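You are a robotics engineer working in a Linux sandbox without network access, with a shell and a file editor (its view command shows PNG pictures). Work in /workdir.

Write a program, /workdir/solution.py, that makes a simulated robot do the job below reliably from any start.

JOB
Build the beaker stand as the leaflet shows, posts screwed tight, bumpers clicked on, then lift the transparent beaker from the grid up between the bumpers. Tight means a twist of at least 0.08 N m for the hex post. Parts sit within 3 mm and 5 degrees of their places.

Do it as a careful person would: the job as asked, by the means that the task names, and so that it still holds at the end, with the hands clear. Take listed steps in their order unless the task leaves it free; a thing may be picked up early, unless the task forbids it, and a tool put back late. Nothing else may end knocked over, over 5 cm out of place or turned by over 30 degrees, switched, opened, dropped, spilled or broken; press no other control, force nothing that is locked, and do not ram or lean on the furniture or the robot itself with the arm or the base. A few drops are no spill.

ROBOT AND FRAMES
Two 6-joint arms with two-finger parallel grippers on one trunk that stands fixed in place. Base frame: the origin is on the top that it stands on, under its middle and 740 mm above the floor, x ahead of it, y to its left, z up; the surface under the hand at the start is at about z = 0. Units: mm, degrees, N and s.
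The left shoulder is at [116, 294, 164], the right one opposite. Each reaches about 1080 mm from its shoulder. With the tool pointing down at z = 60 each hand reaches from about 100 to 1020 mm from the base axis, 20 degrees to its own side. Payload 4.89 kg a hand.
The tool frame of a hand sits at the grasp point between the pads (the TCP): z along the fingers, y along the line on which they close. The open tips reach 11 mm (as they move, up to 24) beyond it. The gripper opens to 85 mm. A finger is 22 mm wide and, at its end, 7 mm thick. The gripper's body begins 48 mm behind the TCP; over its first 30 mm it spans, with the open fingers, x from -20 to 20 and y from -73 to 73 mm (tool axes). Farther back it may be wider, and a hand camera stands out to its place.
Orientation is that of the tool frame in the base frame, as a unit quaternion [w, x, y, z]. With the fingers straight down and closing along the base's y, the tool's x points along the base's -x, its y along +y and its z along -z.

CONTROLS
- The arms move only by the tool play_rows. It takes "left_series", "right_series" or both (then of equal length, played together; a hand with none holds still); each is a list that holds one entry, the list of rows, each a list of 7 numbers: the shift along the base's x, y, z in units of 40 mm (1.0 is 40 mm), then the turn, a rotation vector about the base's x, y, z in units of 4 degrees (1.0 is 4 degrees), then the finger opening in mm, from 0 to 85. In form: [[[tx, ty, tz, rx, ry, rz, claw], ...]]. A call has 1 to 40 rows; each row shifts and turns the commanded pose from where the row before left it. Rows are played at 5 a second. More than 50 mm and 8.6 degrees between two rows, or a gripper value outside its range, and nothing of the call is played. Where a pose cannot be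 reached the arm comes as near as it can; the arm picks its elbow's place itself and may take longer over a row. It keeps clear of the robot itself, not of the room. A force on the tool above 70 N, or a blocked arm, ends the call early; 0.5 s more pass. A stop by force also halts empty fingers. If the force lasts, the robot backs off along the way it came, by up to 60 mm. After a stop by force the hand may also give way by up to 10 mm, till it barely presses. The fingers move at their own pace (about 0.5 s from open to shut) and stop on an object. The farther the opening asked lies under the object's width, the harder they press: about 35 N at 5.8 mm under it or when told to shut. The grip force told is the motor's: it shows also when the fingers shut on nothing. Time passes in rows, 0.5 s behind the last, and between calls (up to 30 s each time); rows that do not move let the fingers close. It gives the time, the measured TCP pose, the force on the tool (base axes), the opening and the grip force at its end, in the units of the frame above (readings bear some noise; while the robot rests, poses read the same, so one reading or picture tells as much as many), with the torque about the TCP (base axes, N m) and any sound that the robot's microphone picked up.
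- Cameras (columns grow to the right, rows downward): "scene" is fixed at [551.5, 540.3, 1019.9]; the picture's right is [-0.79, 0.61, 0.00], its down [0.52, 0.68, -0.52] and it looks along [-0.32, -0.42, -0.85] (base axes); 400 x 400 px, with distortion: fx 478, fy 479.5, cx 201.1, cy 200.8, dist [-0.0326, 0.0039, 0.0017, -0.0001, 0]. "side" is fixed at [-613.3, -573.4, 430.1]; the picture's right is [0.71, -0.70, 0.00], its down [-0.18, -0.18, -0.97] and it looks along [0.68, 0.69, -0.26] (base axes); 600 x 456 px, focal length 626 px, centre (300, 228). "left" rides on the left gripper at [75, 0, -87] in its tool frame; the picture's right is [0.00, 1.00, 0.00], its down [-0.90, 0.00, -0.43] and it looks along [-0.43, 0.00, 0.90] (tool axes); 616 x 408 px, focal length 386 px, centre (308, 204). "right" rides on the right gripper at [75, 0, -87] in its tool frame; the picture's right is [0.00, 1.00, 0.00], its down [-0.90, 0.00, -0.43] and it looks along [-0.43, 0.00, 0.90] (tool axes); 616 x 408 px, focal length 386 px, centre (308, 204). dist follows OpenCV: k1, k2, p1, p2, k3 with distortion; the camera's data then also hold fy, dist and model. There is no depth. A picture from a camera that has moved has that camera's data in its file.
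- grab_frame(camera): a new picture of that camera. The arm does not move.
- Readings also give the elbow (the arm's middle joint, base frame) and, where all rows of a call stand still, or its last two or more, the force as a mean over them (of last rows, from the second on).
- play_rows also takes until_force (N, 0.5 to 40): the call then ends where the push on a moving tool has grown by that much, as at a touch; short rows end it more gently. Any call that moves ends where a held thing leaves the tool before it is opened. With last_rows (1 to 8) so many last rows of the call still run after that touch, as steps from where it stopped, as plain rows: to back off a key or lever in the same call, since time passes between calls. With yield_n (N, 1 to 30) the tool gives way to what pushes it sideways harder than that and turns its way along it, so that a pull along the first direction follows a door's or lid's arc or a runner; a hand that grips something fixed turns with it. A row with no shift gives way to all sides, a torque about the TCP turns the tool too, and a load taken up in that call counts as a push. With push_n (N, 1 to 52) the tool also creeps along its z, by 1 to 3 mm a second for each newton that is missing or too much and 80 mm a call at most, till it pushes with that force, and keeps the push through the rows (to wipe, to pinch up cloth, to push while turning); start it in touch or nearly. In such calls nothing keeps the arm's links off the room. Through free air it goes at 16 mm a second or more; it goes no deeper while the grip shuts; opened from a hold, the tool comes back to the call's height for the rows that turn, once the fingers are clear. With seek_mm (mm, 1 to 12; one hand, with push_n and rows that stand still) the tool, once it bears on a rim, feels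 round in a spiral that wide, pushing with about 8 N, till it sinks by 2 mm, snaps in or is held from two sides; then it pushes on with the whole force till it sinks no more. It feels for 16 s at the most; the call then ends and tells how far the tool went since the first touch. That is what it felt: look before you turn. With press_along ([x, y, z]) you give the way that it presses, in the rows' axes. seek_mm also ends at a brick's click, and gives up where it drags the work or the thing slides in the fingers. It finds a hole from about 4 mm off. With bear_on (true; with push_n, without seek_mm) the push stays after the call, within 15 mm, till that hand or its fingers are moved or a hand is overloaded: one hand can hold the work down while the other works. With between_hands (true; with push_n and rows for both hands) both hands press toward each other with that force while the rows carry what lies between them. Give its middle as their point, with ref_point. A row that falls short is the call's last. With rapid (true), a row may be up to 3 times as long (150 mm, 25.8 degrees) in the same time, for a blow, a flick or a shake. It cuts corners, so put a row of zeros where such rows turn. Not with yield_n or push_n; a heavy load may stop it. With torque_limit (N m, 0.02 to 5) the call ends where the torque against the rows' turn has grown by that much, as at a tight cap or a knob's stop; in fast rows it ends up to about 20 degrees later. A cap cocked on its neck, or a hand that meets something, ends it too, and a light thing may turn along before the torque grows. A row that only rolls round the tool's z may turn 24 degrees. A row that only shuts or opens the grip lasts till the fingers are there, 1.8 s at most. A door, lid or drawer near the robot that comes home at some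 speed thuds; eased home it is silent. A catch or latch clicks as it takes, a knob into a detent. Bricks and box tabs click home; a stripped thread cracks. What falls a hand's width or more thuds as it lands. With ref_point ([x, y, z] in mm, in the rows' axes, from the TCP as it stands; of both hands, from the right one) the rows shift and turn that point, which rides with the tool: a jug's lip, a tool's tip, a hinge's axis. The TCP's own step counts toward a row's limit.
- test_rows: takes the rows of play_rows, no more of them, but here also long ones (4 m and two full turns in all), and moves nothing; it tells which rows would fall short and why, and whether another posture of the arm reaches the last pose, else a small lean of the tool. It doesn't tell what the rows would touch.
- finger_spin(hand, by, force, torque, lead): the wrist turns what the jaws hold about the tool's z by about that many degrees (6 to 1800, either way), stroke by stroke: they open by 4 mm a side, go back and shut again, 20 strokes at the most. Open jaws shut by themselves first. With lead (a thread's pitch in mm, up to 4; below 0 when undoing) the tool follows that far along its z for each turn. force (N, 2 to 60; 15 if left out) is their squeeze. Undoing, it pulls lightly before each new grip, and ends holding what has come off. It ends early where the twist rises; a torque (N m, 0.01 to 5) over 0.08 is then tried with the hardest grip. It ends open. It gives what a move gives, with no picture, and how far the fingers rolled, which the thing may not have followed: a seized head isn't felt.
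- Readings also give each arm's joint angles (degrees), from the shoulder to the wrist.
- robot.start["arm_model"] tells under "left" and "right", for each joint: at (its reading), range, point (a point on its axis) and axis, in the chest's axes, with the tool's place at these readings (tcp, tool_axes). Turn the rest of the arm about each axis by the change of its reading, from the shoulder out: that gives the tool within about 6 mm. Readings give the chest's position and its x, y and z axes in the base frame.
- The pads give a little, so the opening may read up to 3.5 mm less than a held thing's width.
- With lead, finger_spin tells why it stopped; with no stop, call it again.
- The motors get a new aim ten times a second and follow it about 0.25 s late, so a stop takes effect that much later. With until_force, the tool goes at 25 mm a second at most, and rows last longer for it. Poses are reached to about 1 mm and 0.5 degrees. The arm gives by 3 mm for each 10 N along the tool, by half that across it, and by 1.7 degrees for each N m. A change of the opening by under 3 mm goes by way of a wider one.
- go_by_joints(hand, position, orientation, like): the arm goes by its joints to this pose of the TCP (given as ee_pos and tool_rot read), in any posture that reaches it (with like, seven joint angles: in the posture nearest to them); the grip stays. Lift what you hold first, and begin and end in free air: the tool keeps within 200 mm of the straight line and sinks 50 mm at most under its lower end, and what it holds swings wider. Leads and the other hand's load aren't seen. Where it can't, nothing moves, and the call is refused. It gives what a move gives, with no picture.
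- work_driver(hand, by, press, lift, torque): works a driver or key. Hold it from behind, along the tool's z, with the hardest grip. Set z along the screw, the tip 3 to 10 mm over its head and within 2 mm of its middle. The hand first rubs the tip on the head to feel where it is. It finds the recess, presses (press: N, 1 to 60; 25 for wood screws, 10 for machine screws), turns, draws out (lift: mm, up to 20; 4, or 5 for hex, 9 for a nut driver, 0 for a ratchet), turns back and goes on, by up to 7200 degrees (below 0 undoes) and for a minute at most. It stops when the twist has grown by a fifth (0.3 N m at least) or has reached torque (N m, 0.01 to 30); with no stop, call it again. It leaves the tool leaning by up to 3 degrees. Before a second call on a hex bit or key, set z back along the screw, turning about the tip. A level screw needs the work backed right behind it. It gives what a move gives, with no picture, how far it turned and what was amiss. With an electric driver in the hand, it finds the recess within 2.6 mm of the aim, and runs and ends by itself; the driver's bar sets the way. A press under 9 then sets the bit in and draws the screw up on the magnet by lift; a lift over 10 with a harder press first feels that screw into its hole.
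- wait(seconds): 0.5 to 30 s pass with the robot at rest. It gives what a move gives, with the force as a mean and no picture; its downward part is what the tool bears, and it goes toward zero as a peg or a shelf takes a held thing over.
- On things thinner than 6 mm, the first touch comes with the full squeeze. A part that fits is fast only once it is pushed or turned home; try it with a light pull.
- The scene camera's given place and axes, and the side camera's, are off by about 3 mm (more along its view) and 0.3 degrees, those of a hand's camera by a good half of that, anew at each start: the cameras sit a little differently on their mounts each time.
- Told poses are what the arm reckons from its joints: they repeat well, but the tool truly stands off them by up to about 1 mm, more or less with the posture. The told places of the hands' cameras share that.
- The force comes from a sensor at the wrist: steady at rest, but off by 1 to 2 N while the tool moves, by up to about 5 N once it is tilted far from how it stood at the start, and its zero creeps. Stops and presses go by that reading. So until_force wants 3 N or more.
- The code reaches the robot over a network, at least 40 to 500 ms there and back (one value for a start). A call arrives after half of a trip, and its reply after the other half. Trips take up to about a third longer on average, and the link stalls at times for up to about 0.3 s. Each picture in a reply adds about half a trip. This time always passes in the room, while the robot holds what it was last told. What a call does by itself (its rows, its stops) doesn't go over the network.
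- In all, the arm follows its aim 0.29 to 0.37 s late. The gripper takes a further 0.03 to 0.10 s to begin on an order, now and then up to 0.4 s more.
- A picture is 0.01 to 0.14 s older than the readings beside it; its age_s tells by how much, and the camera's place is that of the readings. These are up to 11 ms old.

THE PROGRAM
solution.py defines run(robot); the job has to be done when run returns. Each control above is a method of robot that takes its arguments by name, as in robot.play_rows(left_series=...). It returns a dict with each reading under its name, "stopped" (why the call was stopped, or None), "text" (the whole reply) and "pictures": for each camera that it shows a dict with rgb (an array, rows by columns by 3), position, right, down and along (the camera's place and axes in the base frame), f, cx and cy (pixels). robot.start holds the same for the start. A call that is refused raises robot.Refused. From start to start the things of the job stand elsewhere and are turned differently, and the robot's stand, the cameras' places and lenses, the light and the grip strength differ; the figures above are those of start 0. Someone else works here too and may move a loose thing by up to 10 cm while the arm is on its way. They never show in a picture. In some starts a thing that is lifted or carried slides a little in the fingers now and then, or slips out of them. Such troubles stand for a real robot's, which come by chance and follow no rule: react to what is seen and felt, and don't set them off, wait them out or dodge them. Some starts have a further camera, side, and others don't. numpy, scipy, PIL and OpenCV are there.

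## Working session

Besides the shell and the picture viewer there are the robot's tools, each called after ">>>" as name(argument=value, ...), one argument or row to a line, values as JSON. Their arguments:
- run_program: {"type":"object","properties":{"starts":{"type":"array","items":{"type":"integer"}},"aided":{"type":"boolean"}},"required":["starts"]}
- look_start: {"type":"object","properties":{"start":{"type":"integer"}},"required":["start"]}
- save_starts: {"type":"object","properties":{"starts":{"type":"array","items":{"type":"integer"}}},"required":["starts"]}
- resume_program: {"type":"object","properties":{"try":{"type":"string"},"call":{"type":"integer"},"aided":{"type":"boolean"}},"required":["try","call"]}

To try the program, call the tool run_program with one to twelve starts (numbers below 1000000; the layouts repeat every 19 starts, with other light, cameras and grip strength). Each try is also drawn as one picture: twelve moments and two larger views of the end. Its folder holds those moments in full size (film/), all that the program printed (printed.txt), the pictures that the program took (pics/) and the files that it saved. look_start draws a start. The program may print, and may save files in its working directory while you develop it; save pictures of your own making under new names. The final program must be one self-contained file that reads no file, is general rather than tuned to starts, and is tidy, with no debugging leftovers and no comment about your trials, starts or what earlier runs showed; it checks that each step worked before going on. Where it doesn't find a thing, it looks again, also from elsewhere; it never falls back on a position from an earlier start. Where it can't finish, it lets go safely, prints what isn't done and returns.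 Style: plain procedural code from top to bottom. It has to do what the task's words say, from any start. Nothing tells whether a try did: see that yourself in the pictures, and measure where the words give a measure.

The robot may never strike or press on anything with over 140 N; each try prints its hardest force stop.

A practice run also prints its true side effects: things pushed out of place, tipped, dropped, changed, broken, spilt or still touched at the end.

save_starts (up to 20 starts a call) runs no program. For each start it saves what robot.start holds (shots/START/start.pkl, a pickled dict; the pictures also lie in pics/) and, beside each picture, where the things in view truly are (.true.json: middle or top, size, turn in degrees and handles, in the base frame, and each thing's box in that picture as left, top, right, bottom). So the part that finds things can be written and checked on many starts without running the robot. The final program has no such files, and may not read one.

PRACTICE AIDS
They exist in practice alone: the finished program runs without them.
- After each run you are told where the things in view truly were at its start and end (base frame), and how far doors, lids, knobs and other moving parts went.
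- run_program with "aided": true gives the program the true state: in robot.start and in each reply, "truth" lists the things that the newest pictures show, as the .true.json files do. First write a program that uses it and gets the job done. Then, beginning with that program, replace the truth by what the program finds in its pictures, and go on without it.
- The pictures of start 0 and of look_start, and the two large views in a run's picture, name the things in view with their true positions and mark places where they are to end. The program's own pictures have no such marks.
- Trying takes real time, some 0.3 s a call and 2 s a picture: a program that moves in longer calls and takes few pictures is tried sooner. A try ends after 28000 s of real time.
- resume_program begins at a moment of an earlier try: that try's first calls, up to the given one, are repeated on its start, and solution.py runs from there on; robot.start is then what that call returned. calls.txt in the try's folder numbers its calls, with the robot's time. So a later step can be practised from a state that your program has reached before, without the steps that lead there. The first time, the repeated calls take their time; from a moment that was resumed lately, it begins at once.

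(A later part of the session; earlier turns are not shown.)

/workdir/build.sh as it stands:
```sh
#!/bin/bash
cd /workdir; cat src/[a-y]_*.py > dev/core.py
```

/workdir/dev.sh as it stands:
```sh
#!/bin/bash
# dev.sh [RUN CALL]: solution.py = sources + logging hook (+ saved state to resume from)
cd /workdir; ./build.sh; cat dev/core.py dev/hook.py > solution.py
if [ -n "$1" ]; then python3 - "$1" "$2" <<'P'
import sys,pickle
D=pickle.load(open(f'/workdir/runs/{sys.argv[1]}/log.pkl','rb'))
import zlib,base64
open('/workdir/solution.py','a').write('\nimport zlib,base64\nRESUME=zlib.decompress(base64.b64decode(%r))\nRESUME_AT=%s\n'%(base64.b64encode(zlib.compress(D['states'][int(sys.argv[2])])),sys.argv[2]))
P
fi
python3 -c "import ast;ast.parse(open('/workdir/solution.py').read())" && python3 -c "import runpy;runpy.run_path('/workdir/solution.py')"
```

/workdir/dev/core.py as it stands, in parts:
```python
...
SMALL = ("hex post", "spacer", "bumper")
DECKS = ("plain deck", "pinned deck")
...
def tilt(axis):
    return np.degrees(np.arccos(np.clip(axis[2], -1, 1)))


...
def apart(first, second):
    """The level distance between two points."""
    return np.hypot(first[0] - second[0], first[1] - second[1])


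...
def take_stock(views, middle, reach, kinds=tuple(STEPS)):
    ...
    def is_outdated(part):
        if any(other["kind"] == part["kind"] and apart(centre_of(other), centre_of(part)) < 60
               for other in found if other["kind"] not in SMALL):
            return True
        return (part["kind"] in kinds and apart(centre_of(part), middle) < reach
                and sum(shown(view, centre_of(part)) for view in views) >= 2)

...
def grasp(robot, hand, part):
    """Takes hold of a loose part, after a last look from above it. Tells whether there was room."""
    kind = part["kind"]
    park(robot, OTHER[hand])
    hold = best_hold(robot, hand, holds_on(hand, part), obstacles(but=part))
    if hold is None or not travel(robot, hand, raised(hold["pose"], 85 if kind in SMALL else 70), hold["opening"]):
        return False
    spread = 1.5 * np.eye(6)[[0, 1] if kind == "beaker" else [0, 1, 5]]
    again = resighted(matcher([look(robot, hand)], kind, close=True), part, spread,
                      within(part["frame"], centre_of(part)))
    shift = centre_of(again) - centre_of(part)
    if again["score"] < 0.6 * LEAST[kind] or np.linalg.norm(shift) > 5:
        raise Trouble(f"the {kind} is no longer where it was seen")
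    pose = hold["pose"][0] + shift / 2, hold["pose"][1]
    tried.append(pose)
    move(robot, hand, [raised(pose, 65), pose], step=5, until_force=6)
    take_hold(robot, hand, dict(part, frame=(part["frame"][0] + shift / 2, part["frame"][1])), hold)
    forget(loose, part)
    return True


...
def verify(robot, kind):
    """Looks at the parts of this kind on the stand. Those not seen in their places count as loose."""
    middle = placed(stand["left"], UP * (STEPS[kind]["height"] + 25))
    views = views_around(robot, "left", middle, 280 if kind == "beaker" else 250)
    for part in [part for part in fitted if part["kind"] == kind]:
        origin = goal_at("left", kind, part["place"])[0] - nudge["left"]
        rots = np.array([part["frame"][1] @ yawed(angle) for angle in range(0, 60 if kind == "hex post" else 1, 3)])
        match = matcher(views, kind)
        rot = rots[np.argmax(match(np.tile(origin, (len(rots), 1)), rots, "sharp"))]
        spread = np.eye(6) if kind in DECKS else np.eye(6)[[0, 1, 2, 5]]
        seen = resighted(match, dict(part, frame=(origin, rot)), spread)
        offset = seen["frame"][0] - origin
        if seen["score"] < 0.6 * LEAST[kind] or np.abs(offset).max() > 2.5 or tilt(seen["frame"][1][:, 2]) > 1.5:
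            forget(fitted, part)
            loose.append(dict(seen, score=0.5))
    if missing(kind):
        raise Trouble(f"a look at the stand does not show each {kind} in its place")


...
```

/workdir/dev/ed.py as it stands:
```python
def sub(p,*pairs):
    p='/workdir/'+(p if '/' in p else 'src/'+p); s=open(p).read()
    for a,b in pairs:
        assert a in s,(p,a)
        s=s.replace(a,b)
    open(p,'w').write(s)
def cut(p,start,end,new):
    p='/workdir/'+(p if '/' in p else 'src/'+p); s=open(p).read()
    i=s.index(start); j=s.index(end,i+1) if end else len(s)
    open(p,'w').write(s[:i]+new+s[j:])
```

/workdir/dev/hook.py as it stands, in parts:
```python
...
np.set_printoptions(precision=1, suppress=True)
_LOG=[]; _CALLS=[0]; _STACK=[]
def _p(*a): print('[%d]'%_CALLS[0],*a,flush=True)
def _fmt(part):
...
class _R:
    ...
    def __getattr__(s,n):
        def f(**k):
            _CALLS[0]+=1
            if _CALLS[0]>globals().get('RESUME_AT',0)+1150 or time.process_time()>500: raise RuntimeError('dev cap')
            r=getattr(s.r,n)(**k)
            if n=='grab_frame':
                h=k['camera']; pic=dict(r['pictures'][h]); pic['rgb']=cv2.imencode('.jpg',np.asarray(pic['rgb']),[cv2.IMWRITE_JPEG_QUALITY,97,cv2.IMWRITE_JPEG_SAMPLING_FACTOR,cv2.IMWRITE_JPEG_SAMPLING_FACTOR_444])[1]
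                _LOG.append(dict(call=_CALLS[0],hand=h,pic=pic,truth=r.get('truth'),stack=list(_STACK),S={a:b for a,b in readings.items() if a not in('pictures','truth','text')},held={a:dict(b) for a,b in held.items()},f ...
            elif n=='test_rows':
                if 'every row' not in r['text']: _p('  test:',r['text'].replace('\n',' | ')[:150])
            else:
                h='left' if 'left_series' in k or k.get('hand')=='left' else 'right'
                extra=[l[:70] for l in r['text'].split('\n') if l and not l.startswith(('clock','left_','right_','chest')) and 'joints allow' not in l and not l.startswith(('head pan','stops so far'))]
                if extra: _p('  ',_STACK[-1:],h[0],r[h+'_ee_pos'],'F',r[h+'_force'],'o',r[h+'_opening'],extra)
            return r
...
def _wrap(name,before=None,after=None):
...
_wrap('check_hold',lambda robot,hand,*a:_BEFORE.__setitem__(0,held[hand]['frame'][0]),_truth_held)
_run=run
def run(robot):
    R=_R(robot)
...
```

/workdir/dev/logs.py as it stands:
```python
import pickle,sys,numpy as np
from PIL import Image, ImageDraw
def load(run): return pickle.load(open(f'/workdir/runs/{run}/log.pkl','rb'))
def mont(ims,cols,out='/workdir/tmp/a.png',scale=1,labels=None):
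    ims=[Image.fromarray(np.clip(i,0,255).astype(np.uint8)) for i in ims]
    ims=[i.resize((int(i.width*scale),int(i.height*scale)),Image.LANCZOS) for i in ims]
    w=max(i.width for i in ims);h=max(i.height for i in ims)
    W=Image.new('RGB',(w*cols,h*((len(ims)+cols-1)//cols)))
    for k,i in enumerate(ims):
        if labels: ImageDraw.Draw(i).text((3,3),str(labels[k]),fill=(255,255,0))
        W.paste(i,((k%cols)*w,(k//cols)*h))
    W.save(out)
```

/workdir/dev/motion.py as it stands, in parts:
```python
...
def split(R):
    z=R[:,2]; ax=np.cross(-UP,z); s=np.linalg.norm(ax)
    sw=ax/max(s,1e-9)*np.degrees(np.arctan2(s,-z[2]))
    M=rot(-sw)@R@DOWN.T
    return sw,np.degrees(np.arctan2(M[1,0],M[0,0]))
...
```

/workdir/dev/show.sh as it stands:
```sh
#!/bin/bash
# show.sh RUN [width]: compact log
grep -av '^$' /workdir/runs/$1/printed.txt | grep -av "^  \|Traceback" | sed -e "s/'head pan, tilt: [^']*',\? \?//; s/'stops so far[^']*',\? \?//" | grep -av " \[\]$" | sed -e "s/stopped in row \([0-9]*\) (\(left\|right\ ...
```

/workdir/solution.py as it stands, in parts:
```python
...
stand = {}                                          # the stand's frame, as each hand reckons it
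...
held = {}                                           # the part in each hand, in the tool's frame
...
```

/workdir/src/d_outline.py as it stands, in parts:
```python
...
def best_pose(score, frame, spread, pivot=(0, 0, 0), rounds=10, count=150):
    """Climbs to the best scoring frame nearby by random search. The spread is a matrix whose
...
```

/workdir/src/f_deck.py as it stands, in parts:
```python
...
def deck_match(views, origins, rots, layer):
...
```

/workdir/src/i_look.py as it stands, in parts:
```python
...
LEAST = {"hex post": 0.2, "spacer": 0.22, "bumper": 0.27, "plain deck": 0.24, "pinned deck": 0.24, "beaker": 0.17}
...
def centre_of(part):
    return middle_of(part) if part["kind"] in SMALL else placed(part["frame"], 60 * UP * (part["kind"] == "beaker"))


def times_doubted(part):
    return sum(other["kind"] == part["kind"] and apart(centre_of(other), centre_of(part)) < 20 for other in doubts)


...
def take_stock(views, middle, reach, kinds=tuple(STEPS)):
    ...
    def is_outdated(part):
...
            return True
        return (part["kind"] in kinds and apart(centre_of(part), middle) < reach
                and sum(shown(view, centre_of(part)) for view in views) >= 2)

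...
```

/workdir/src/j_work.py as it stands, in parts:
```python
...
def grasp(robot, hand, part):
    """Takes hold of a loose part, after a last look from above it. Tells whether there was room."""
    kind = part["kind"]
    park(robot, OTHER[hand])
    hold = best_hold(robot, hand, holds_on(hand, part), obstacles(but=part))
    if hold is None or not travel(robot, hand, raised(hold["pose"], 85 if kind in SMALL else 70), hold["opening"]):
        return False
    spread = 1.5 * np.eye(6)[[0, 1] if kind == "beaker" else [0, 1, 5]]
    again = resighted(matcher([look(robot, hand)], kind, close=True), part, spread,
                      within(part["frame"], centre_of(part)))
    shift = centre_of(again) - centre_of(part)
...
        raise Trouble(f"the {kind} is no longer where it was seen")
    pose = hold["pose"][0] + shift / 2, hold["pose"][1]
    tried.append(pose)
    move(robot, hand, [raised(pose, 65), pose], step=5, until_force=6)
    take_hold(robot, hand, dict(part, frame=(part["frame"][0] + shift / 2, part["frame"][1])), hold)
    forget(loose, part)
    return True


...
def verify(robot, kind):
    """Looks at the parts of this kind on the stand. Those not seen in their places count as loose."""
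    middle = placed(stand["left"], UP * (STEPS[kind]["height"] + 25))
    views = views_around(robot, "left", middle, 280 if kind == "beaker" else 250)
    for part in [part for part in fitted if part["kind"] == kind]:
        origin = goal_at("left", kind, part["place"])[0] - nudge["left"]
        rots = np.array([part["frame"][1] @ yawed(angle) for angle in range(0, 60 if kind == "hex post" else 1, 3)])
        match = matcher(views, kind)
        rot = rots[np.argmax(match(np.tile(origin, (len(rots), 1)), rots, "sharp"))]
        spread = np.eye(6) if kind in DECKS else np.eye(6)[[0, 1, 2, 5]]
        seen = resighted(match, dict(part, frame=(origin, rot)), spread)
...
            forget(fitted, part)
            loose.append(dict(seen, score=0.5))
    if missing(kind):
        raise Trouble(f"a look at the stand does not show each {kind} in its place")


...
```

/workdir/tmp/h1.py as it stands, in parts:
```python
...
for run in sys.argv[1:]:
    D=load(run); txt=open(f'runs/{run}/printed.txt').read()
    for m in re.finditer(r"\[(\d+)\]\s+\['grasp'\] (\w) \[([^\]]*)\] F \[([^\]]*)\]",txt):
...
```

```bash
cd /workdir && cat src/f_deck.py src/c_view.py; cat dev/logs2.py
```

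```text
# --------------------------------------------------------- finding the decks

DECK_HALF, DECK_THICK, TAB_THICK, TAB_HALF, TAB_HIGH = 69.85, 3.0, 3.0, 35.5, 14.5


def deck_edges():
    """The edges of a deck: its rim and round holes, its square holes, its tabs on the x sides."""
    rim, holes, tabs = [], [], []
    for quarter in range(4):
        rot = yawed(90 * quarter)
        rim += pieces(rot @ [DECK_HALF, -DECK_HALF, 0], rot @ [DECK_HALF, DECK_HALF, 0], [UP, UP], SIDES)
        for angle in range(0, 360, 30):
            out, along = yawed(angle).T[:2]
            rim.append([lifted(CORNERS[quarter]) + 4.6 * out, 2.4 * along, UP, UP, (FOOT, 0, 0)])
        out, along = rot.T[:2]
        for middle in lifted(DECK_NODES * PITCH) + 2.3 * out:
            holes.append([middle, 4 * along, UP, UP, (SHOULDER, 0, 0)])
            holes.append([middle - DECK_THICK * UP, 4 * along, -out, -out, (SHOULDER, 0, 0)])
    for side in (-1, 1):
        for x, face in ((DECK_HALF - TAB_THICK, -1), (DECK_HALF, 1)):
            normal = (side * face, 0, 0)
            tabs += pieces((side * x, -TAB_HALF, TAB_HIGH), (side * x, TAB_HALF, TAB_HIGH), [UP, normal], SIDES)
            for y in (-TAB_HALF, TAB_HALF):
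                tabs += pieces((side * x, y, 0), (side * x, y, TAB_HIGH), [normal, (0, y, 0)], FOOT)
    return np.array(rim), np.array(rim + holes), np.array(tabs)


DECK_RIM, DECK_FACE, DECK_TABS = deck_edges()


def edge_share(views, edges, frame):
    total = sum(edge_sums(view, edges, frame[0][None], frame[1][None], "soft") for view in views)[:, 0, :2]
    return (total[0] / (total[1] + 10)).mean()


def deck_match(views, origins, rots, layer):
    total = np.zeros((2, len(origins), 4))
    for view in views:
        if shown(view, placed((origins[0], rots[0]), lifted(CORNERS))).any():
            total += edge_sums(view, DECK_FACE, origins, rots, layer)
    shares = (total[0] / (total[1] + 10))[:, :3]
    return np.exp(np.log(np.maximum(shares, -0.05) + 0.1).mean(axis=1)) - 0.1


def decks_in(view, near, reach):
    """The frames of the decks near this frame; which sides have the tabs is left open."""
    decks = []
    for frame, nodes, pixels in lattices(view, near, reach):
        if len(nodes) < 25:
            continue
        middles = grid(*(np.arange(nodes[:, k].max() - 7, nodes[:, k].min() + 8) for k in (0, 1)))
        inside = [(np.abs(nodes - middle) <= 5).all(axis=1) for middle in middles]
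        rated = [(edge_share([view], DECK_RIM, (placed(frame, lifted(middle * PITCH)), frame[1]))
                  - 0.02 * (~own).sum(), k) for k, (middle, own) in enumerate(zip(middles, inside))
                 if own.mean() > 0.9]
        if rated and max(rated)[0] > 0.12:
            k = max(rated)[1]
            own = nodes - middles[k]
            square = cKDTree(DECK_NODES).query(own)[0] == 0
            guess = placed(frame, lifted(middles[k] * PITCH)), frame[1]
            decks.append(fitted_frame(view, guess, lifted(own[square] * PITCH), pixels[square]))
    return decks


def with_tabs(views, frame):
    """Which of the two decks it is, and its frame with the x axis toward a tab."""
    frames = [frame, (frame[0], frame[1] @ yawed(90))]
    points = grid((-68.5, 68.5), (-25, -10, 10, 25), (8, 14))
    navy = [sum(sample(view["colours"]["navy"], project(view, placed(each, points))).sum(axis=0)
                for view in views) for each in frames]
    navy = [blue / (seen + 1) for blue, seen in navy]
    if max(navy) > 0.3:
        return dict(kind="pinned deck", frame=frames[np.argmax(navy)])
    return dict(kind="plain deck", frame=max(frames, key=lambda each: edge_share(views, DECK_TABS, each)))


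def find_decks(views, middle, reach, heights):
    frames = [frame for view in views for z in heights for frame in
              decks_in(view, (at_height(view["eye"] if reach > 330 else middle, z), np.eye(3)), min(reach, 330))]
    frames.sort(key=lambda frame: -deck_match(views, frame[0][None], frame[1][None], "soft")[0])
    decks = []
    for frame in frames:
        if all(np.linalg.norm(frame[0] - deck["frame"][0]) > 45 for deck in decks):
            frame, score = best_pose(lambda o, r: deck_match(views, o, r, "sharp"), frame, np.eye(6) * 0.4, rounds=8, count=80)
            decks.append(dict(with_tabs(views, frame), score=score))
    return decks


# ---------------------------------------------------------------- pictures

def mounted(view, error):
    """The view with its camera's place corrected by a mounting error (mm, degrees)."""
    eye, axes = view["told"]
    return dict(view, eye=eye + error[:3] @ axes, axes=turn(error[3:]) @ axes)


def view_of(hand, reply):
    picture = reply["pictures"][hand]
    axes = Rotation.from_matrix([picture[name] for name in ("right", "down", "along")]).as_matrix()
    view = dict(hand=hand, rgb=np.asarray(picture["rgb"], np.float32), f=picture["f"],
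                centre=np.array([picture["cx"], picture["cy"]]) - 0.5,
                told=(np.array(picture["position"], float), axes))
    return mounted(view, mount[hand])


def look(robot, hand):
    return with_edges(view_of(hand, noted(robot.grab_frame(camera=hand))), readings[hand + "_opening"])


def project(view, points):
    local = (np.asarray(points) - view["eye"]) @ view["axes"].T
    return view["centre"] + view["f"] * local[..., :2] / np.maximum(local[..., 2:], 1e-3)


def sample(image, pixels):
    """The image's values at these pixels; zero outside."""
    flat = np.asarray(pixels, np.float32).reshape(-1, 2)
    padded = np.zeros((-(-len(flat) // 1024) * 1024, 2), np.float32)
    padded[:len(flat)] = np.clip(flat, -5, 5000)
    values = cv2.remap(image, padded.reshape(-1, 1024, 2), None, cv2.INTER_LINEAR)
    values = values.reshape(len(padded), -1)[:len(flat)]
    return values.reshape(np.shape(pixels)[:-1] + image.shape[2:])


# ------------------------------------------------------- perforated plates

def dark_holes(view, frame, reach):
    """Middles (mm, in the frame's plane) of the hole-sized dark spots around its origin."""
    steps = np.arange(-reach, reach, 0.5)
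    pixels = project(view, placed(frame, lifted(mesh(steps, steps))))
    grey = cv2.GaussianBlur(sample(view["rgb"].mean(axis=2), pixels), (0, 0), 1.0)
    ground = cv2.morphologyEx(grey, cv2.MORPH_CLOSE, np.ones((15, 15), np.uint8))
    dark = (ground - grey) / (ground + 8)
    blob = cv2.GaussianBlur(dark, (0, 0), 3.0) - cv2.GaussianBlur(dark, (0, 0), 7.0)
    peaks = np.argwhere((blob == cv2.dilate(blob, np.ones((13, 13), np.uint8))) & (blob > 0.03))
    window = mesh(np.arange(-7, 8), np.arange(-7, 8))
    holes = []
    for i, j in peaks[((peaks >= 7) & (peaks < len(steps) - 7)).all(axis=1)]:
        patch = dark[i - 7:i + 8, j - 7:j + 8]
        weight = np.clip(patch / patch.max() - 0.3, 0, 0.4)
        middle = (weight[..., None] * window).sum(axis=(0, 1)) / weight.sum()
        holes.append(((i, j) + middle) * 0.5 - reach)
    return np.reshape(holes, (-1, 2))


def grown_lattice(holes, seed, steps):
    """Indices and whole-number coordinates of the holes in one lattice with the seed."""
    coords = (holes - holes[seed]) @ np.linalg.inv(steps)
    members = np.array([seed])
    for radius in (1.5, 2.3, 3.2, 4.5, 6, 8, 11, 15, 20, 26):
        nodes = np.round(coords)
        near = np.flatnonzero((np.abs(coords - nodes).max(axis=1) < 0.11)
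                              & (np.linalg.norm(nodes, axis=1) < radius))
        company = cKDTree(nodes[near]).query_ball_point(nodes[near], 1.5, return_length=True)
        members = near[company >= 4]
        if len(members) < 5:
            break
        mapping, _ = cv2.findHomography(holes[members], nodes[members])
        if mapping is None:
            break
        coords = cv2.perspectiveTransform(holes[None], mapping)[0]
    return members, np.round(coords[members])


def fitted_frame(view, frame, points, pixels):
    """The frame near this one in which these points show at these pixels."""
    def moved(x):
        return frame[0] + x[:3], turn(x[3:]) @ frame[1]

    def misfit(x):
        return (project(view, placed(moved(x), points)) - pixels).ravel()

    return moved(least_squares(misfit, np.zeros(6), loss="soft_l1", f_scale=0.4).x)


def lattices(view, frame, reach):
    """The hole lattices near the frame's plane, largest first: frame, nodes and pixels of each."""
    holes = dark_holes(view, frame, reach)
    if len(holes) < 16:
        return []
    distance, index = cKDTree(holes).query(holes, 5)
    offsets = holes[index[:, 1:]] - holes[:, None]
    seeds = ((np.abs(distance[:, 1:] - PITCH) < 3).all(axis=1)
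             & (np.linalg.norm(offsets.sum(axis=1), axis=1) < 1.2))
    found = []
    while seeds.any():
        seed = np.argmax(seeds)
        seeds[seed] = False
        first = offsets[seed, 0]
        second = offsets[seed, np.argmax(offsets[seed] @ [-first[1], first[0]])]
        if abs(unit(first) @ unit(second)) > 0.25:
            continue
        members, nodes = grown_lattice(holes, seed, np.array([first, second]))
        if len(members) < 16:
            continue
        seeds[members] = False
        pixels = project(view, placed(frame, lifted(holes[members])))
        guess = placed(frame, lifted(holes[seed])), frame[1] @ yawed(heading(first))
        found.append((fitted_frame(view, guess, lifted(nodes * PITCH), pixels), nodes, pixels))
    return sorted(found, key=lambda lattice: -len(lattice[1]))


def matched_holes(view, frame, nodes, reach):
    """The holes of a plate that lies within half a pitch of the frame: points and pixels."""
    points, pixels = np.zeros((0, 3)), np.zeros((0, 2))
    for own, own_nodes, own_pixels in lattices(view, frame, reach):
        local = within(frame, placed(own, lifted(own_nodes * PITCH)))
        whole = np.round(local[:, :2] / PITCH)
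        good = ((cKDTree(nodes).query(whole)[0] == 0) & (np.abs(local[:, 2]) < 8)
                & (np.abs(local[:, :2] - whole * PITCH).max(axis=1) < 5.5))
        if good.mean() > 0.8:
            points = np.vstack([points, lifted(whole[good] * PITCH)])
            pixels = np.vstack([pixels, own_pixels[good]])
    return points, pixels


def plate_in(view, near):
    """The frame of the stand, from the base plate's rows of holes and its end with the studs."""
    for (origin, rot), nodes, _ in lattices(view, (at_height(near, PLATE_TOP), np.eye(3)), 330):
        if tilt(rot[:, 2]) > 4 or abs(origin[2] - PLATE_TOP) > 10:
            continue
        frame = origin, yawed(wrapped(heading(rot[:, 0]), 90))
        whole = np.round(within(frame, placed((origin, rot), lifted(nodes * PITCH)))[:, :2] / PITCH)
        rows, columns = [values[counts >= 4] for values, counts in
                         (np.unique(whole[:, k], return_counts=True) for k in (0, 1))]
        if len(rows) and len(columns) > 12 and np.ptp(rows) == 12:
            middle = placed(frame, lifted(PITCH * np.array([rows.min() + 6, columns.max() - 6])))
            return middle, frame[1]
    return None


def calibrate(hand, views, frame):
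    """Fits the hand camera's mounting error and the stand's frame to views of the base plate."""
    seen = [(view, *matched_holes(view, frame, PLATE_NODES, 200)) for view in views]
    seen = [item for item in seen if len(item[1]) >= 30]
    if len(seen) < 3:
        raise Trouble("the base plate does not show well enough")

    def plate(x):
        return frame[0] + x[6:9], yawed(x[9]) @ frame[1]

    def misfit(x):
        errors = [(project(mounted(view, x[:6]), placed(plate(x), points)) - pixels).ravel()
                  / np.sqrt(len(points)) / 0.6 for view, points, pixels in seen]
        return np.concatenate(errors + [x[:3] / 2, x[3:6] / 0.2, [(plate(x)[0][2] - PLATE_TOP) / 0.7]])

    x = least_squares(misfit, np.zeros(10)).x
    mount[hand], stand[hand] = x[:6], plate(x)
import sys; sys.path.insert(0,'/workdir/dev')
import pickle,numpy as np,cv2,glob
import core as C
from logs import mont
np.set_printoptions(precision=1,suppress=True)
def load(run):
    D=pickle.load(open(glob.glob(f'/workdir/runs/{run}*/log.pkl')[0] if '_' not in run else f'/workdir/runs/{run}/log.pkl','rb'))
    C.mount.update(D['mount']); C.stand.update(D['stand']); C.table.update(D['table']); C.readings['arm_model']=D['arm']
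    return D
def rgb(e): return cv2.imdecode(e['pic']['rgb'],1)
def view(e):
    pic=dict(e['pic'],rgb=rgb(e)); h=e['hand']; C.readings.update(e['S'])
    return C.with_edges(C.view_of(h,{'pictures':{h:pic}}),e['S'][h+'_opening'])
def state(e):
    C.readings.update(e['S']); C.loose[:]=e['loose']; C.fitted[:]=e['fitted']; C.held.clear(); C.held.update(e['held'])
def between(D,a,b): return [e for e in D['log'] if a<=e['call']<=b]
if __name__=='__main__':
    D=load(sys.argv[1]); E=between(D,int(sys.argv[2]),int(sys.argv[3]))
    n=len(E); mont([rgb(e) for e in E],min(n,3 if n<10 else 4),scale=0.75 if n<10 else 0.55,labels=['%d %s'%(e['call'],e['stack'][-1:]) for e in E])
    for e in E:
        if len(sys.argv)>4: print(e['call'],[(t['centre'],t['yaw'],t['tilt']) for t in e['truth'] or [] if sys.argv[4] in t['name']])
```

```bash
cd /workdir && python3 - <<'P'
import sys; sys.path.insert(0,'dev')
from ed import sub
sub('src/i_look.py',('''        if any(other["kind"] == part["kind"] and apart(centre_of(other), centre_of(part)) < 60
               for other in found if other["kind"] not in SMALL):
            return True
''','''        rivals = [other for other in found if other["kind"] == part["kind"]]
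        if part["kind"] == "beaker":        # glass shows badly from some sides
            return any(other["score"] > min(part["score"], LEAST["beaker"] + 0.07) for other in rivals)
        if part["kind"] in DECKS and any(apart(centre_of(other), centre_of(part)) < 60 for other in rivals):
            return True
'''))
sub('src/j_work.py',('''    if again["score"] < 0.6 * LEAST[kind] or np.linalg.norm(shift) > 5:
''','''    if again["score"] < (0.4 if times_doubted(part) else 0.6) * LEAST[kind] or np.linalg.norm(shift) > 5:
'''),('''        offset = seen["frame"][0] - origin
        if seen["score"] < 0.6 * LEAST[kind] or np.abs(offset).max() > 2.5 or tilt(seen["frame"][1][:, 2]) > 1.5:
''','''        astray = apart(seen["frame"][0], origin) > 2.7 or not -4 < seen["frame"][0][2] - origin[2] < 2.5
        if seen["score"] < 0.6 * LEAST[kind] or astray or tilt(seen["frame"][1][:, 2]) > 1.5:
'''))
P
grep -a -B1 "Trying again" runs/0{17,18,19,2}*/printed.txt | grep -a "left the tool\|slipped\|no longer\|did not shut" | sed -e 's/printed.txt//' | cut -c1-170 | head -70
```

```text
runs/017_start13/:Trying again: the fingers did not shut on the pinned deck
runs/019_start1/-[274]    ['hover_over'] l [443.3, 27.1, 149.4] F [-0.7, 0.1, 0.0] o 0.0 ['stopped in row 10 (left hand): the held thing left the tool; the comma']
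runs/019_start1/:Trying again: the hex post slipped out of the fingers
runs/019_start1/-[296]    ['hand_over'] l [348.6, 13.5, 248.9] F [-0.3, -1.5, -0.8] o 0.0 ['heard: thud', 'stopped in row 8 (left hand): the held thing left the tool; the
runs/019_start1/:Trying again: the hex post slipped out of the fingers
runs/019_start1/:Trying again: the fingers did not shut on the hex post
runs/019_start1/-[447]    ['hover_over'] r [418.9, -48.2, 114.3] F [0.0, 1.4, 0.7] o 0.0 ['heard: thud', 'stopped in row 14 (right hand): the held thing left the tool; th
runs/019_start1/:Trying again: the hex post slipped out of the fingers
runs/019_start1/:Trying again: the fingers did not shut on the hex post
runs/019_start9/-[577]    ['hand_over'] l [534.0, 185.7, 250.5] F [-1.5, 0.4, -0.5] o 0.0 ['head pan, tilt: [-8.2, 61.6]', 'heard: thud', 'stops so far: 4, the hardest at
runs/019_start9/:Trying again: the hex post slipped out of the fingers
runs/023_start1/-[197]    ['hover_over'] l [415.2, -141.0, 147.8] F [-1.1, -0.1, 0.1] o 0.0 ['heard: thud', 'stopped in row 12 (left hand): the held thing left the tool; 
runs/023_start1/:Trying again: the hex post slipped out of the fingers
runs/023_start4/-[233]    ['hover_over'] l [419.9, 150.0, 148.8] F [-0.6, -0.3, -0.7] o 0.0 ['heard: thud', 'stopped in row 9 (left hand): the held thing left the tool; t
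runs/023_start4/:Trying again: the hex post slipped out of the fingers
runs/023_start4/:Trying again: the pinned deck slipped out of the fingers
runs/023_start8/:Trying again: the fingers did not shut on the bumper
runs/023_start9/-[316]    ['hover_over'] l [379.6, -60.7, 186.5] F [-0.3, 1.0, -0.2] o 0.0 ['heard: thud', 'stopped in row 10 (left hand): the held thing left the tool; t
runs/023_start9/:Trying again: the spacer slipped out of the fingers
runs/025_start12/-[432]    ['hover_over'] l [316.8, 51.5, 187.0] F [0.9, 0.8, 0.8] o 0.0 ['heard: thud', 'stopped in row 14 (left hand): the held thing left the tool; the
runs/025_start12/:Trying again: the spacer slipped out of the fingers
runs/025_start25/:Trying again: the fingers did not shut on the spacer
```

```bash
cd /workdir && dev/show.sh 025_start25 200 | grep -v "resighted check_hold" | sed -n 72,100p; echo; grep -ah "resighted verify" runs/02[345]*/printed.txt | python3 -c "
import sys,re,collections,numpy as np
D=collections.defaultdict(list)
for l in sys.stdin:
    m=re.search(r'verify (.*?) \[.*t(\d+) y.* s([\d.]+) moved \[(.*)\]',l)
    D[m[1]].append([float(m[2]),float(m[3])]+[float(x) for x in m[4].split()])
for k,v in D.items():
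    v=np.array(v); print(k,len(v),'tilt max',v[:,0].max(),'score min',v[:,1].min(),'xy max',np.hypot(v[:,2],v[:,3]).max().round(2),'z',v[:,4].min(),v[:,4].max())
"
```

```text
[342]   seat [50.8 50.8]
[347]   inhand spacer [418.3   0.7 158. ] t0 y45 s0.00 slid [ 0. -0.  0.] truth-c [-0.3  0.3  1. ] yaw 37.0 tilt 0
[349]    ['lower'] l [419.3, 0.3, 114.1] F [-0.5, 0.6, 0.7] o 17.7 ['r31 touch']
[349]   seated left [419.3   0.3 114.1] lean [ 0.3 -0.1] yaw -45 off [ 0.4 -0.1 -0.1] False nudge [0.5 0.4 0. ]
[351] FETCH t975 spacer [ 480.5 -103.8   33.7] t0 y0 s0.36
[365] stock cpu133 spacer [ 480.6 -103.8   34. ] t0 y0 s0.44
[369]   resighted grasp spacer [ 480.9 -104.1   34. ] t0 y-2 s0.41 moved [ 0.3 -0.3  0. ]
[371]   hold right [ 486.7 -101.7   39.9] lean [-11.8  21. ] yaw 30 spacer [-10.8   0.   39.5] ax [0.408, -0.0, -0.913] w18.1
[372]   seat [-50.8 -50.8]
[377]   inhand spacer [ 317.  -101.9  158.7] t0 y90 s0.00 slid [ 0.4  0.  -0.9] truth-c [-0.   0.9 -0.7] yaw 97.0 tilt 0
[379]    ['lower'] r [313.6, -95.9, 118.4] F [1.4, 0.7, -1.1] o 18.1 ['r27 touch']
[379]   seated right [313.6 -95.9 118.4] lean [-20.7 -12.2] yaw 120 off [0.  0.  3.3] False nudge [0. 0. 0.]
[381] FETCH t1044 spacer [446.2 206.5   7.2] t87 y91 s0.38
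[395] stock cpu138 spacer [446.5 206.7   7.8] t90 y92 s0.37
[399]   resighted grasp spacer [446.2 206.8   7.8] t90 y92 s0.37 moved [-0.3  0.1  0. ]
Trying again: the fingers did not shut on the spacer
[402]   recover
[403] FETCH t1092 spacer [446.5 206.7   7.8] t90 y92 s0.37
[415] stock cpu141 spacer [521.4 215.1   7.7] t90 y-42 s0.44
[427] stock cpu142 spacer [521.3 215.    7.6] t90 y-13 s0.39
[431]   resighted grasp spacer [521.2 214.6   7.6] t90 y-13 s0.39 moved [-0.1 -0.4  0. ]
[433]   hold left [537.5 201.5  26.7] lean [-0.6 -0.5] yaw -41 spacer [-13.2  -0.   19.1] ax [1.0, -0.0, -0.006] w18.1
[434]   hand_over
[441]   inhand spacer [492.6 -27.7 202.4] t45 y-90 s0.00 slid [-0.1  0.1 -1. ] truth-c [ 0.4 -0.3  0.6] yaw 3.0 tilt 45
[443]   resighted hand_over spacer [492.3 -25.6 201.8] t45 y-90 s0.42 moved [-0.4  2.1 -0.6]
[445]   hold right [492.4 -39.5 216.3] lean [44.5 -0.3] yaw 91 spacer [ 0.2  0.  54.6] ax [0.002, 0.0, -1.0] w18.1
[449]   seat [-50.8  50.8]
[454]   inhand spacer [316.3   0.5 157.1] t0 y-135 s0.00 slid [0. 0. 0.] truth-c [-1.3 -0.5  1.9] yaw -40.0 tilt 0
[456]    ['lower'] r [318.1, 1.3, 138.4] F [0.1, 0.4, -0.9] o 18.1 ['r23 touch']

hex post 64 tilt max 0.0 score min 0.36 xy max 0.42 z -0.8 0.6
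plain deck 16 tilt max 0.0 score min 0.35 xy max 1.35 z 0.0 0.8
spacer 64 tilt max 0.0 score min 0.35 xy max 0.95 z -1.4 0.5
pinned deck 16 tilt max 0.0 score min 0.46 xy max 0.86 z 0.1 1.1
bumper 56 tilt max 0.0 score min 0.47 xy max 1.7 z -2.1 -0.4
beaker 14 tilt max 0.0 score min 0.29 xy max 0.89 z -0.1 1.0
```

```bash
cd /workdir && ./build.sh && awk 'length>120{print FILENAME":"FNR": "length}' src/*.py; grep -n '"width"\]' src/*.py | grep -v "hold\|held\|part\[" ; python3 - <<'P'
import ast,collections
src=open('/workdir/dev/core.py').read(); t=ast.parse(src)
names=collections.Counter(n.id for n in ast.walk(t) if isinstance(n,ast.Name) and isinstance(n.ctx,ast.Load))
for n in t.body:
    if isinstance(n,ast.FunctionDef):
        if not names[n.name]: print('unused fn',n.name)
        used={m.id for m in ast.walk(n) if isinstance(m,ast.Name) and isinstance(m.ctx,ast.Load)}
        for a in n.args.args:
            if a.arg not in used: print('unused arg',n.name,a.arg)
        for m in ast.walk(n):
            if isinstance(m,ast.Name) and isinstance(m.ctx,ast.Store) and m.id not in used and m.id!='_': print('unused var',n.name,m.id)
    elif isinstance(n,ast.Assign):
        for m in ast.walk(n):
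            if isinstance(m,ast.Name) and isinstance(m.ctx,ast.Store) and not names[m.id]: print('unused const',m.id)
print([n.name for n in t.body if isinstance(n,ast.FunctionDef) and not ast.get_docstring(n)])
P
```

```text
src/f_deck.py:86: 127
unused fn run
['unit', 'turn', 'turn_vector', 'yawed', 'heading', 'wrapped', 'tilt', 'lean_and_yaw', 'at_height', 'lifted', 'mesh', 'grid', 'within', 'inverse', 'raised', 'backed', 'noted', 'tool', 'still', 'in_reach', 'view_of', 'look', 'project', 'hexagon_outline', 'outline_sums', 'middle_of', 'is_upright', 'upright_guesses', 'axis_points', 'find_parts', 'edge_share', 'deck_match', 'find_decks', 'handle_match', 'beaker_match', 'block', 'bulk', 'park', 'missing', 'forget', 'centre_of', 'times_doubted', 'on_table', 'spins', 'hold_of', 'times_tried', 'free_places', 'let_go', 'goal_at', 'well_seen', 'run']
```

```bash
cd /workdir && python3 - <<'P'
import sys,re; sys.path.insert(0,'dev')
from ed import sub
s=open('src/d_outline.py').read(); s=re.sub(r' width=[\d.]+,','',s); open('src/d_outline.py','w').write(s)
sub('src/f_deck.py',('''            frame, score = best_pose(lambda o, r: deck_match(views, o, r, "sharp"), frame, np.eye(6) * 0.4, rounds=8, count=80)
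''','''            frame, score = best_pose(lambda o, r: deck_match(views, o, r, "sharp"), frame, np.eye(6) * 0.4,
                                     rounds=8, count=80)
'''))
sub('dev/hook.py',('''            if _CALLS[0]>globals().get('RESUME_AT',0)+1150 or time.process_time()>500: raise RuntimeError('dev cap')
''','''            if _CALLS[0]>globals().get('RESUME_AT',0)+1250 or time.process_time()>600: raise RuntimeError('dev cap')
            if n=='play_rows' and _DROP:
                h='left' if 'left_series' in k else 'right'
                if h in held and 'lower' not in _STACK and 'put_aside' not in _STACK and any(any(r[:6]) for r in k[h+'_series'][0]):
                    rows=[list(r) for r in k[h+'_series'][0]]
                    if _DROP[0]<len(rows):
                        rows=rows[:_DROP[0]]+[r[:6]+[held[h]['width']+14] for r in (rows[_DROP[0]:]+[[0.0]*7]*3)[:3]]+[[0.0]*7]*4
                        _p('INJECTED DROP',held[h]['kind'],'row',_DROP[0]); _DROP.clear(); k={h+'_series':[rows[-40:]]} if len(rows)<=40 else k
                    else: _DROP[0]-=len(rows)
'''),('''_LOG=[]; _CALLS=[0]; _STACK=[]
''','''_LOG=[]; _CALLS=[0]; _STACK=[]; _DROP=[]; _RNG=[]
'''),('''_run=run
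''','''def _arm_drop(r,robot,hand,part,*a):
    _DROP.clear(); kind=part['kind']; plan=globals().get('DROPS',{})
    if not _RNG: _RNG.append(np.random.default_rng(int(abs(stand['left'][0].sum())*1000)))
    if plan.get(kind,[0,0])[1]>0 and not held[hand]['fallen'] and _RNG[0].random()<plan[kind][0]:
        plan[kind][1]-=1; _DROP.append(int(_RNG[0].integers(10,32)))
_wrap('take_hold',None,_arm_drop)
_run=run
'''))
P
grep -n "KINDS = " -A12 src/d_outline.py; ./dev.sh && echo 'DROPS={"bumper":[0.6,2]}' >> solution.py && python3 -c "import runpy;runpy.run_path('/workdir/solution.py')"
```

```text
99:KINDS = {
100-    "hex post": dict(colour="steel", radius=10.2, body=60.0, length=76.0,
101-                     rough=round_outline([(0, 10.2, FOOT), (60, 10.2, SHOULDER)] + STUD),
102-                     round=round_outline(STUD), facets=hexagon_outline(19.0, 60.0)),
103-    "spacer": dict(colour="brass", radius=9.0, body=60.0, length=69.0,
104-                   round=round_outline([(0, 9, FOOT), (60, 9, SHOULDER), (60, 4, TIP), (65, 4, TIP),
105-                                        (69, 2.2, TIP)])),
106-    "bumper": dict(colour="navy", radius=8.2, body=16.5, length=21.0,
107-                   round=round_outline([(0, 8.2, FOOT), (16.5, 8.2, SHOULDER), (21, 5.2, TIP)])),
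108-    "handle": dict(colour="dark", radius=8.0, body=43.0, length=43.0,
109-                   round=round_outline([(0, 8, FOOT), (43, 8, SHOULDER)])),
110-}
111-
```

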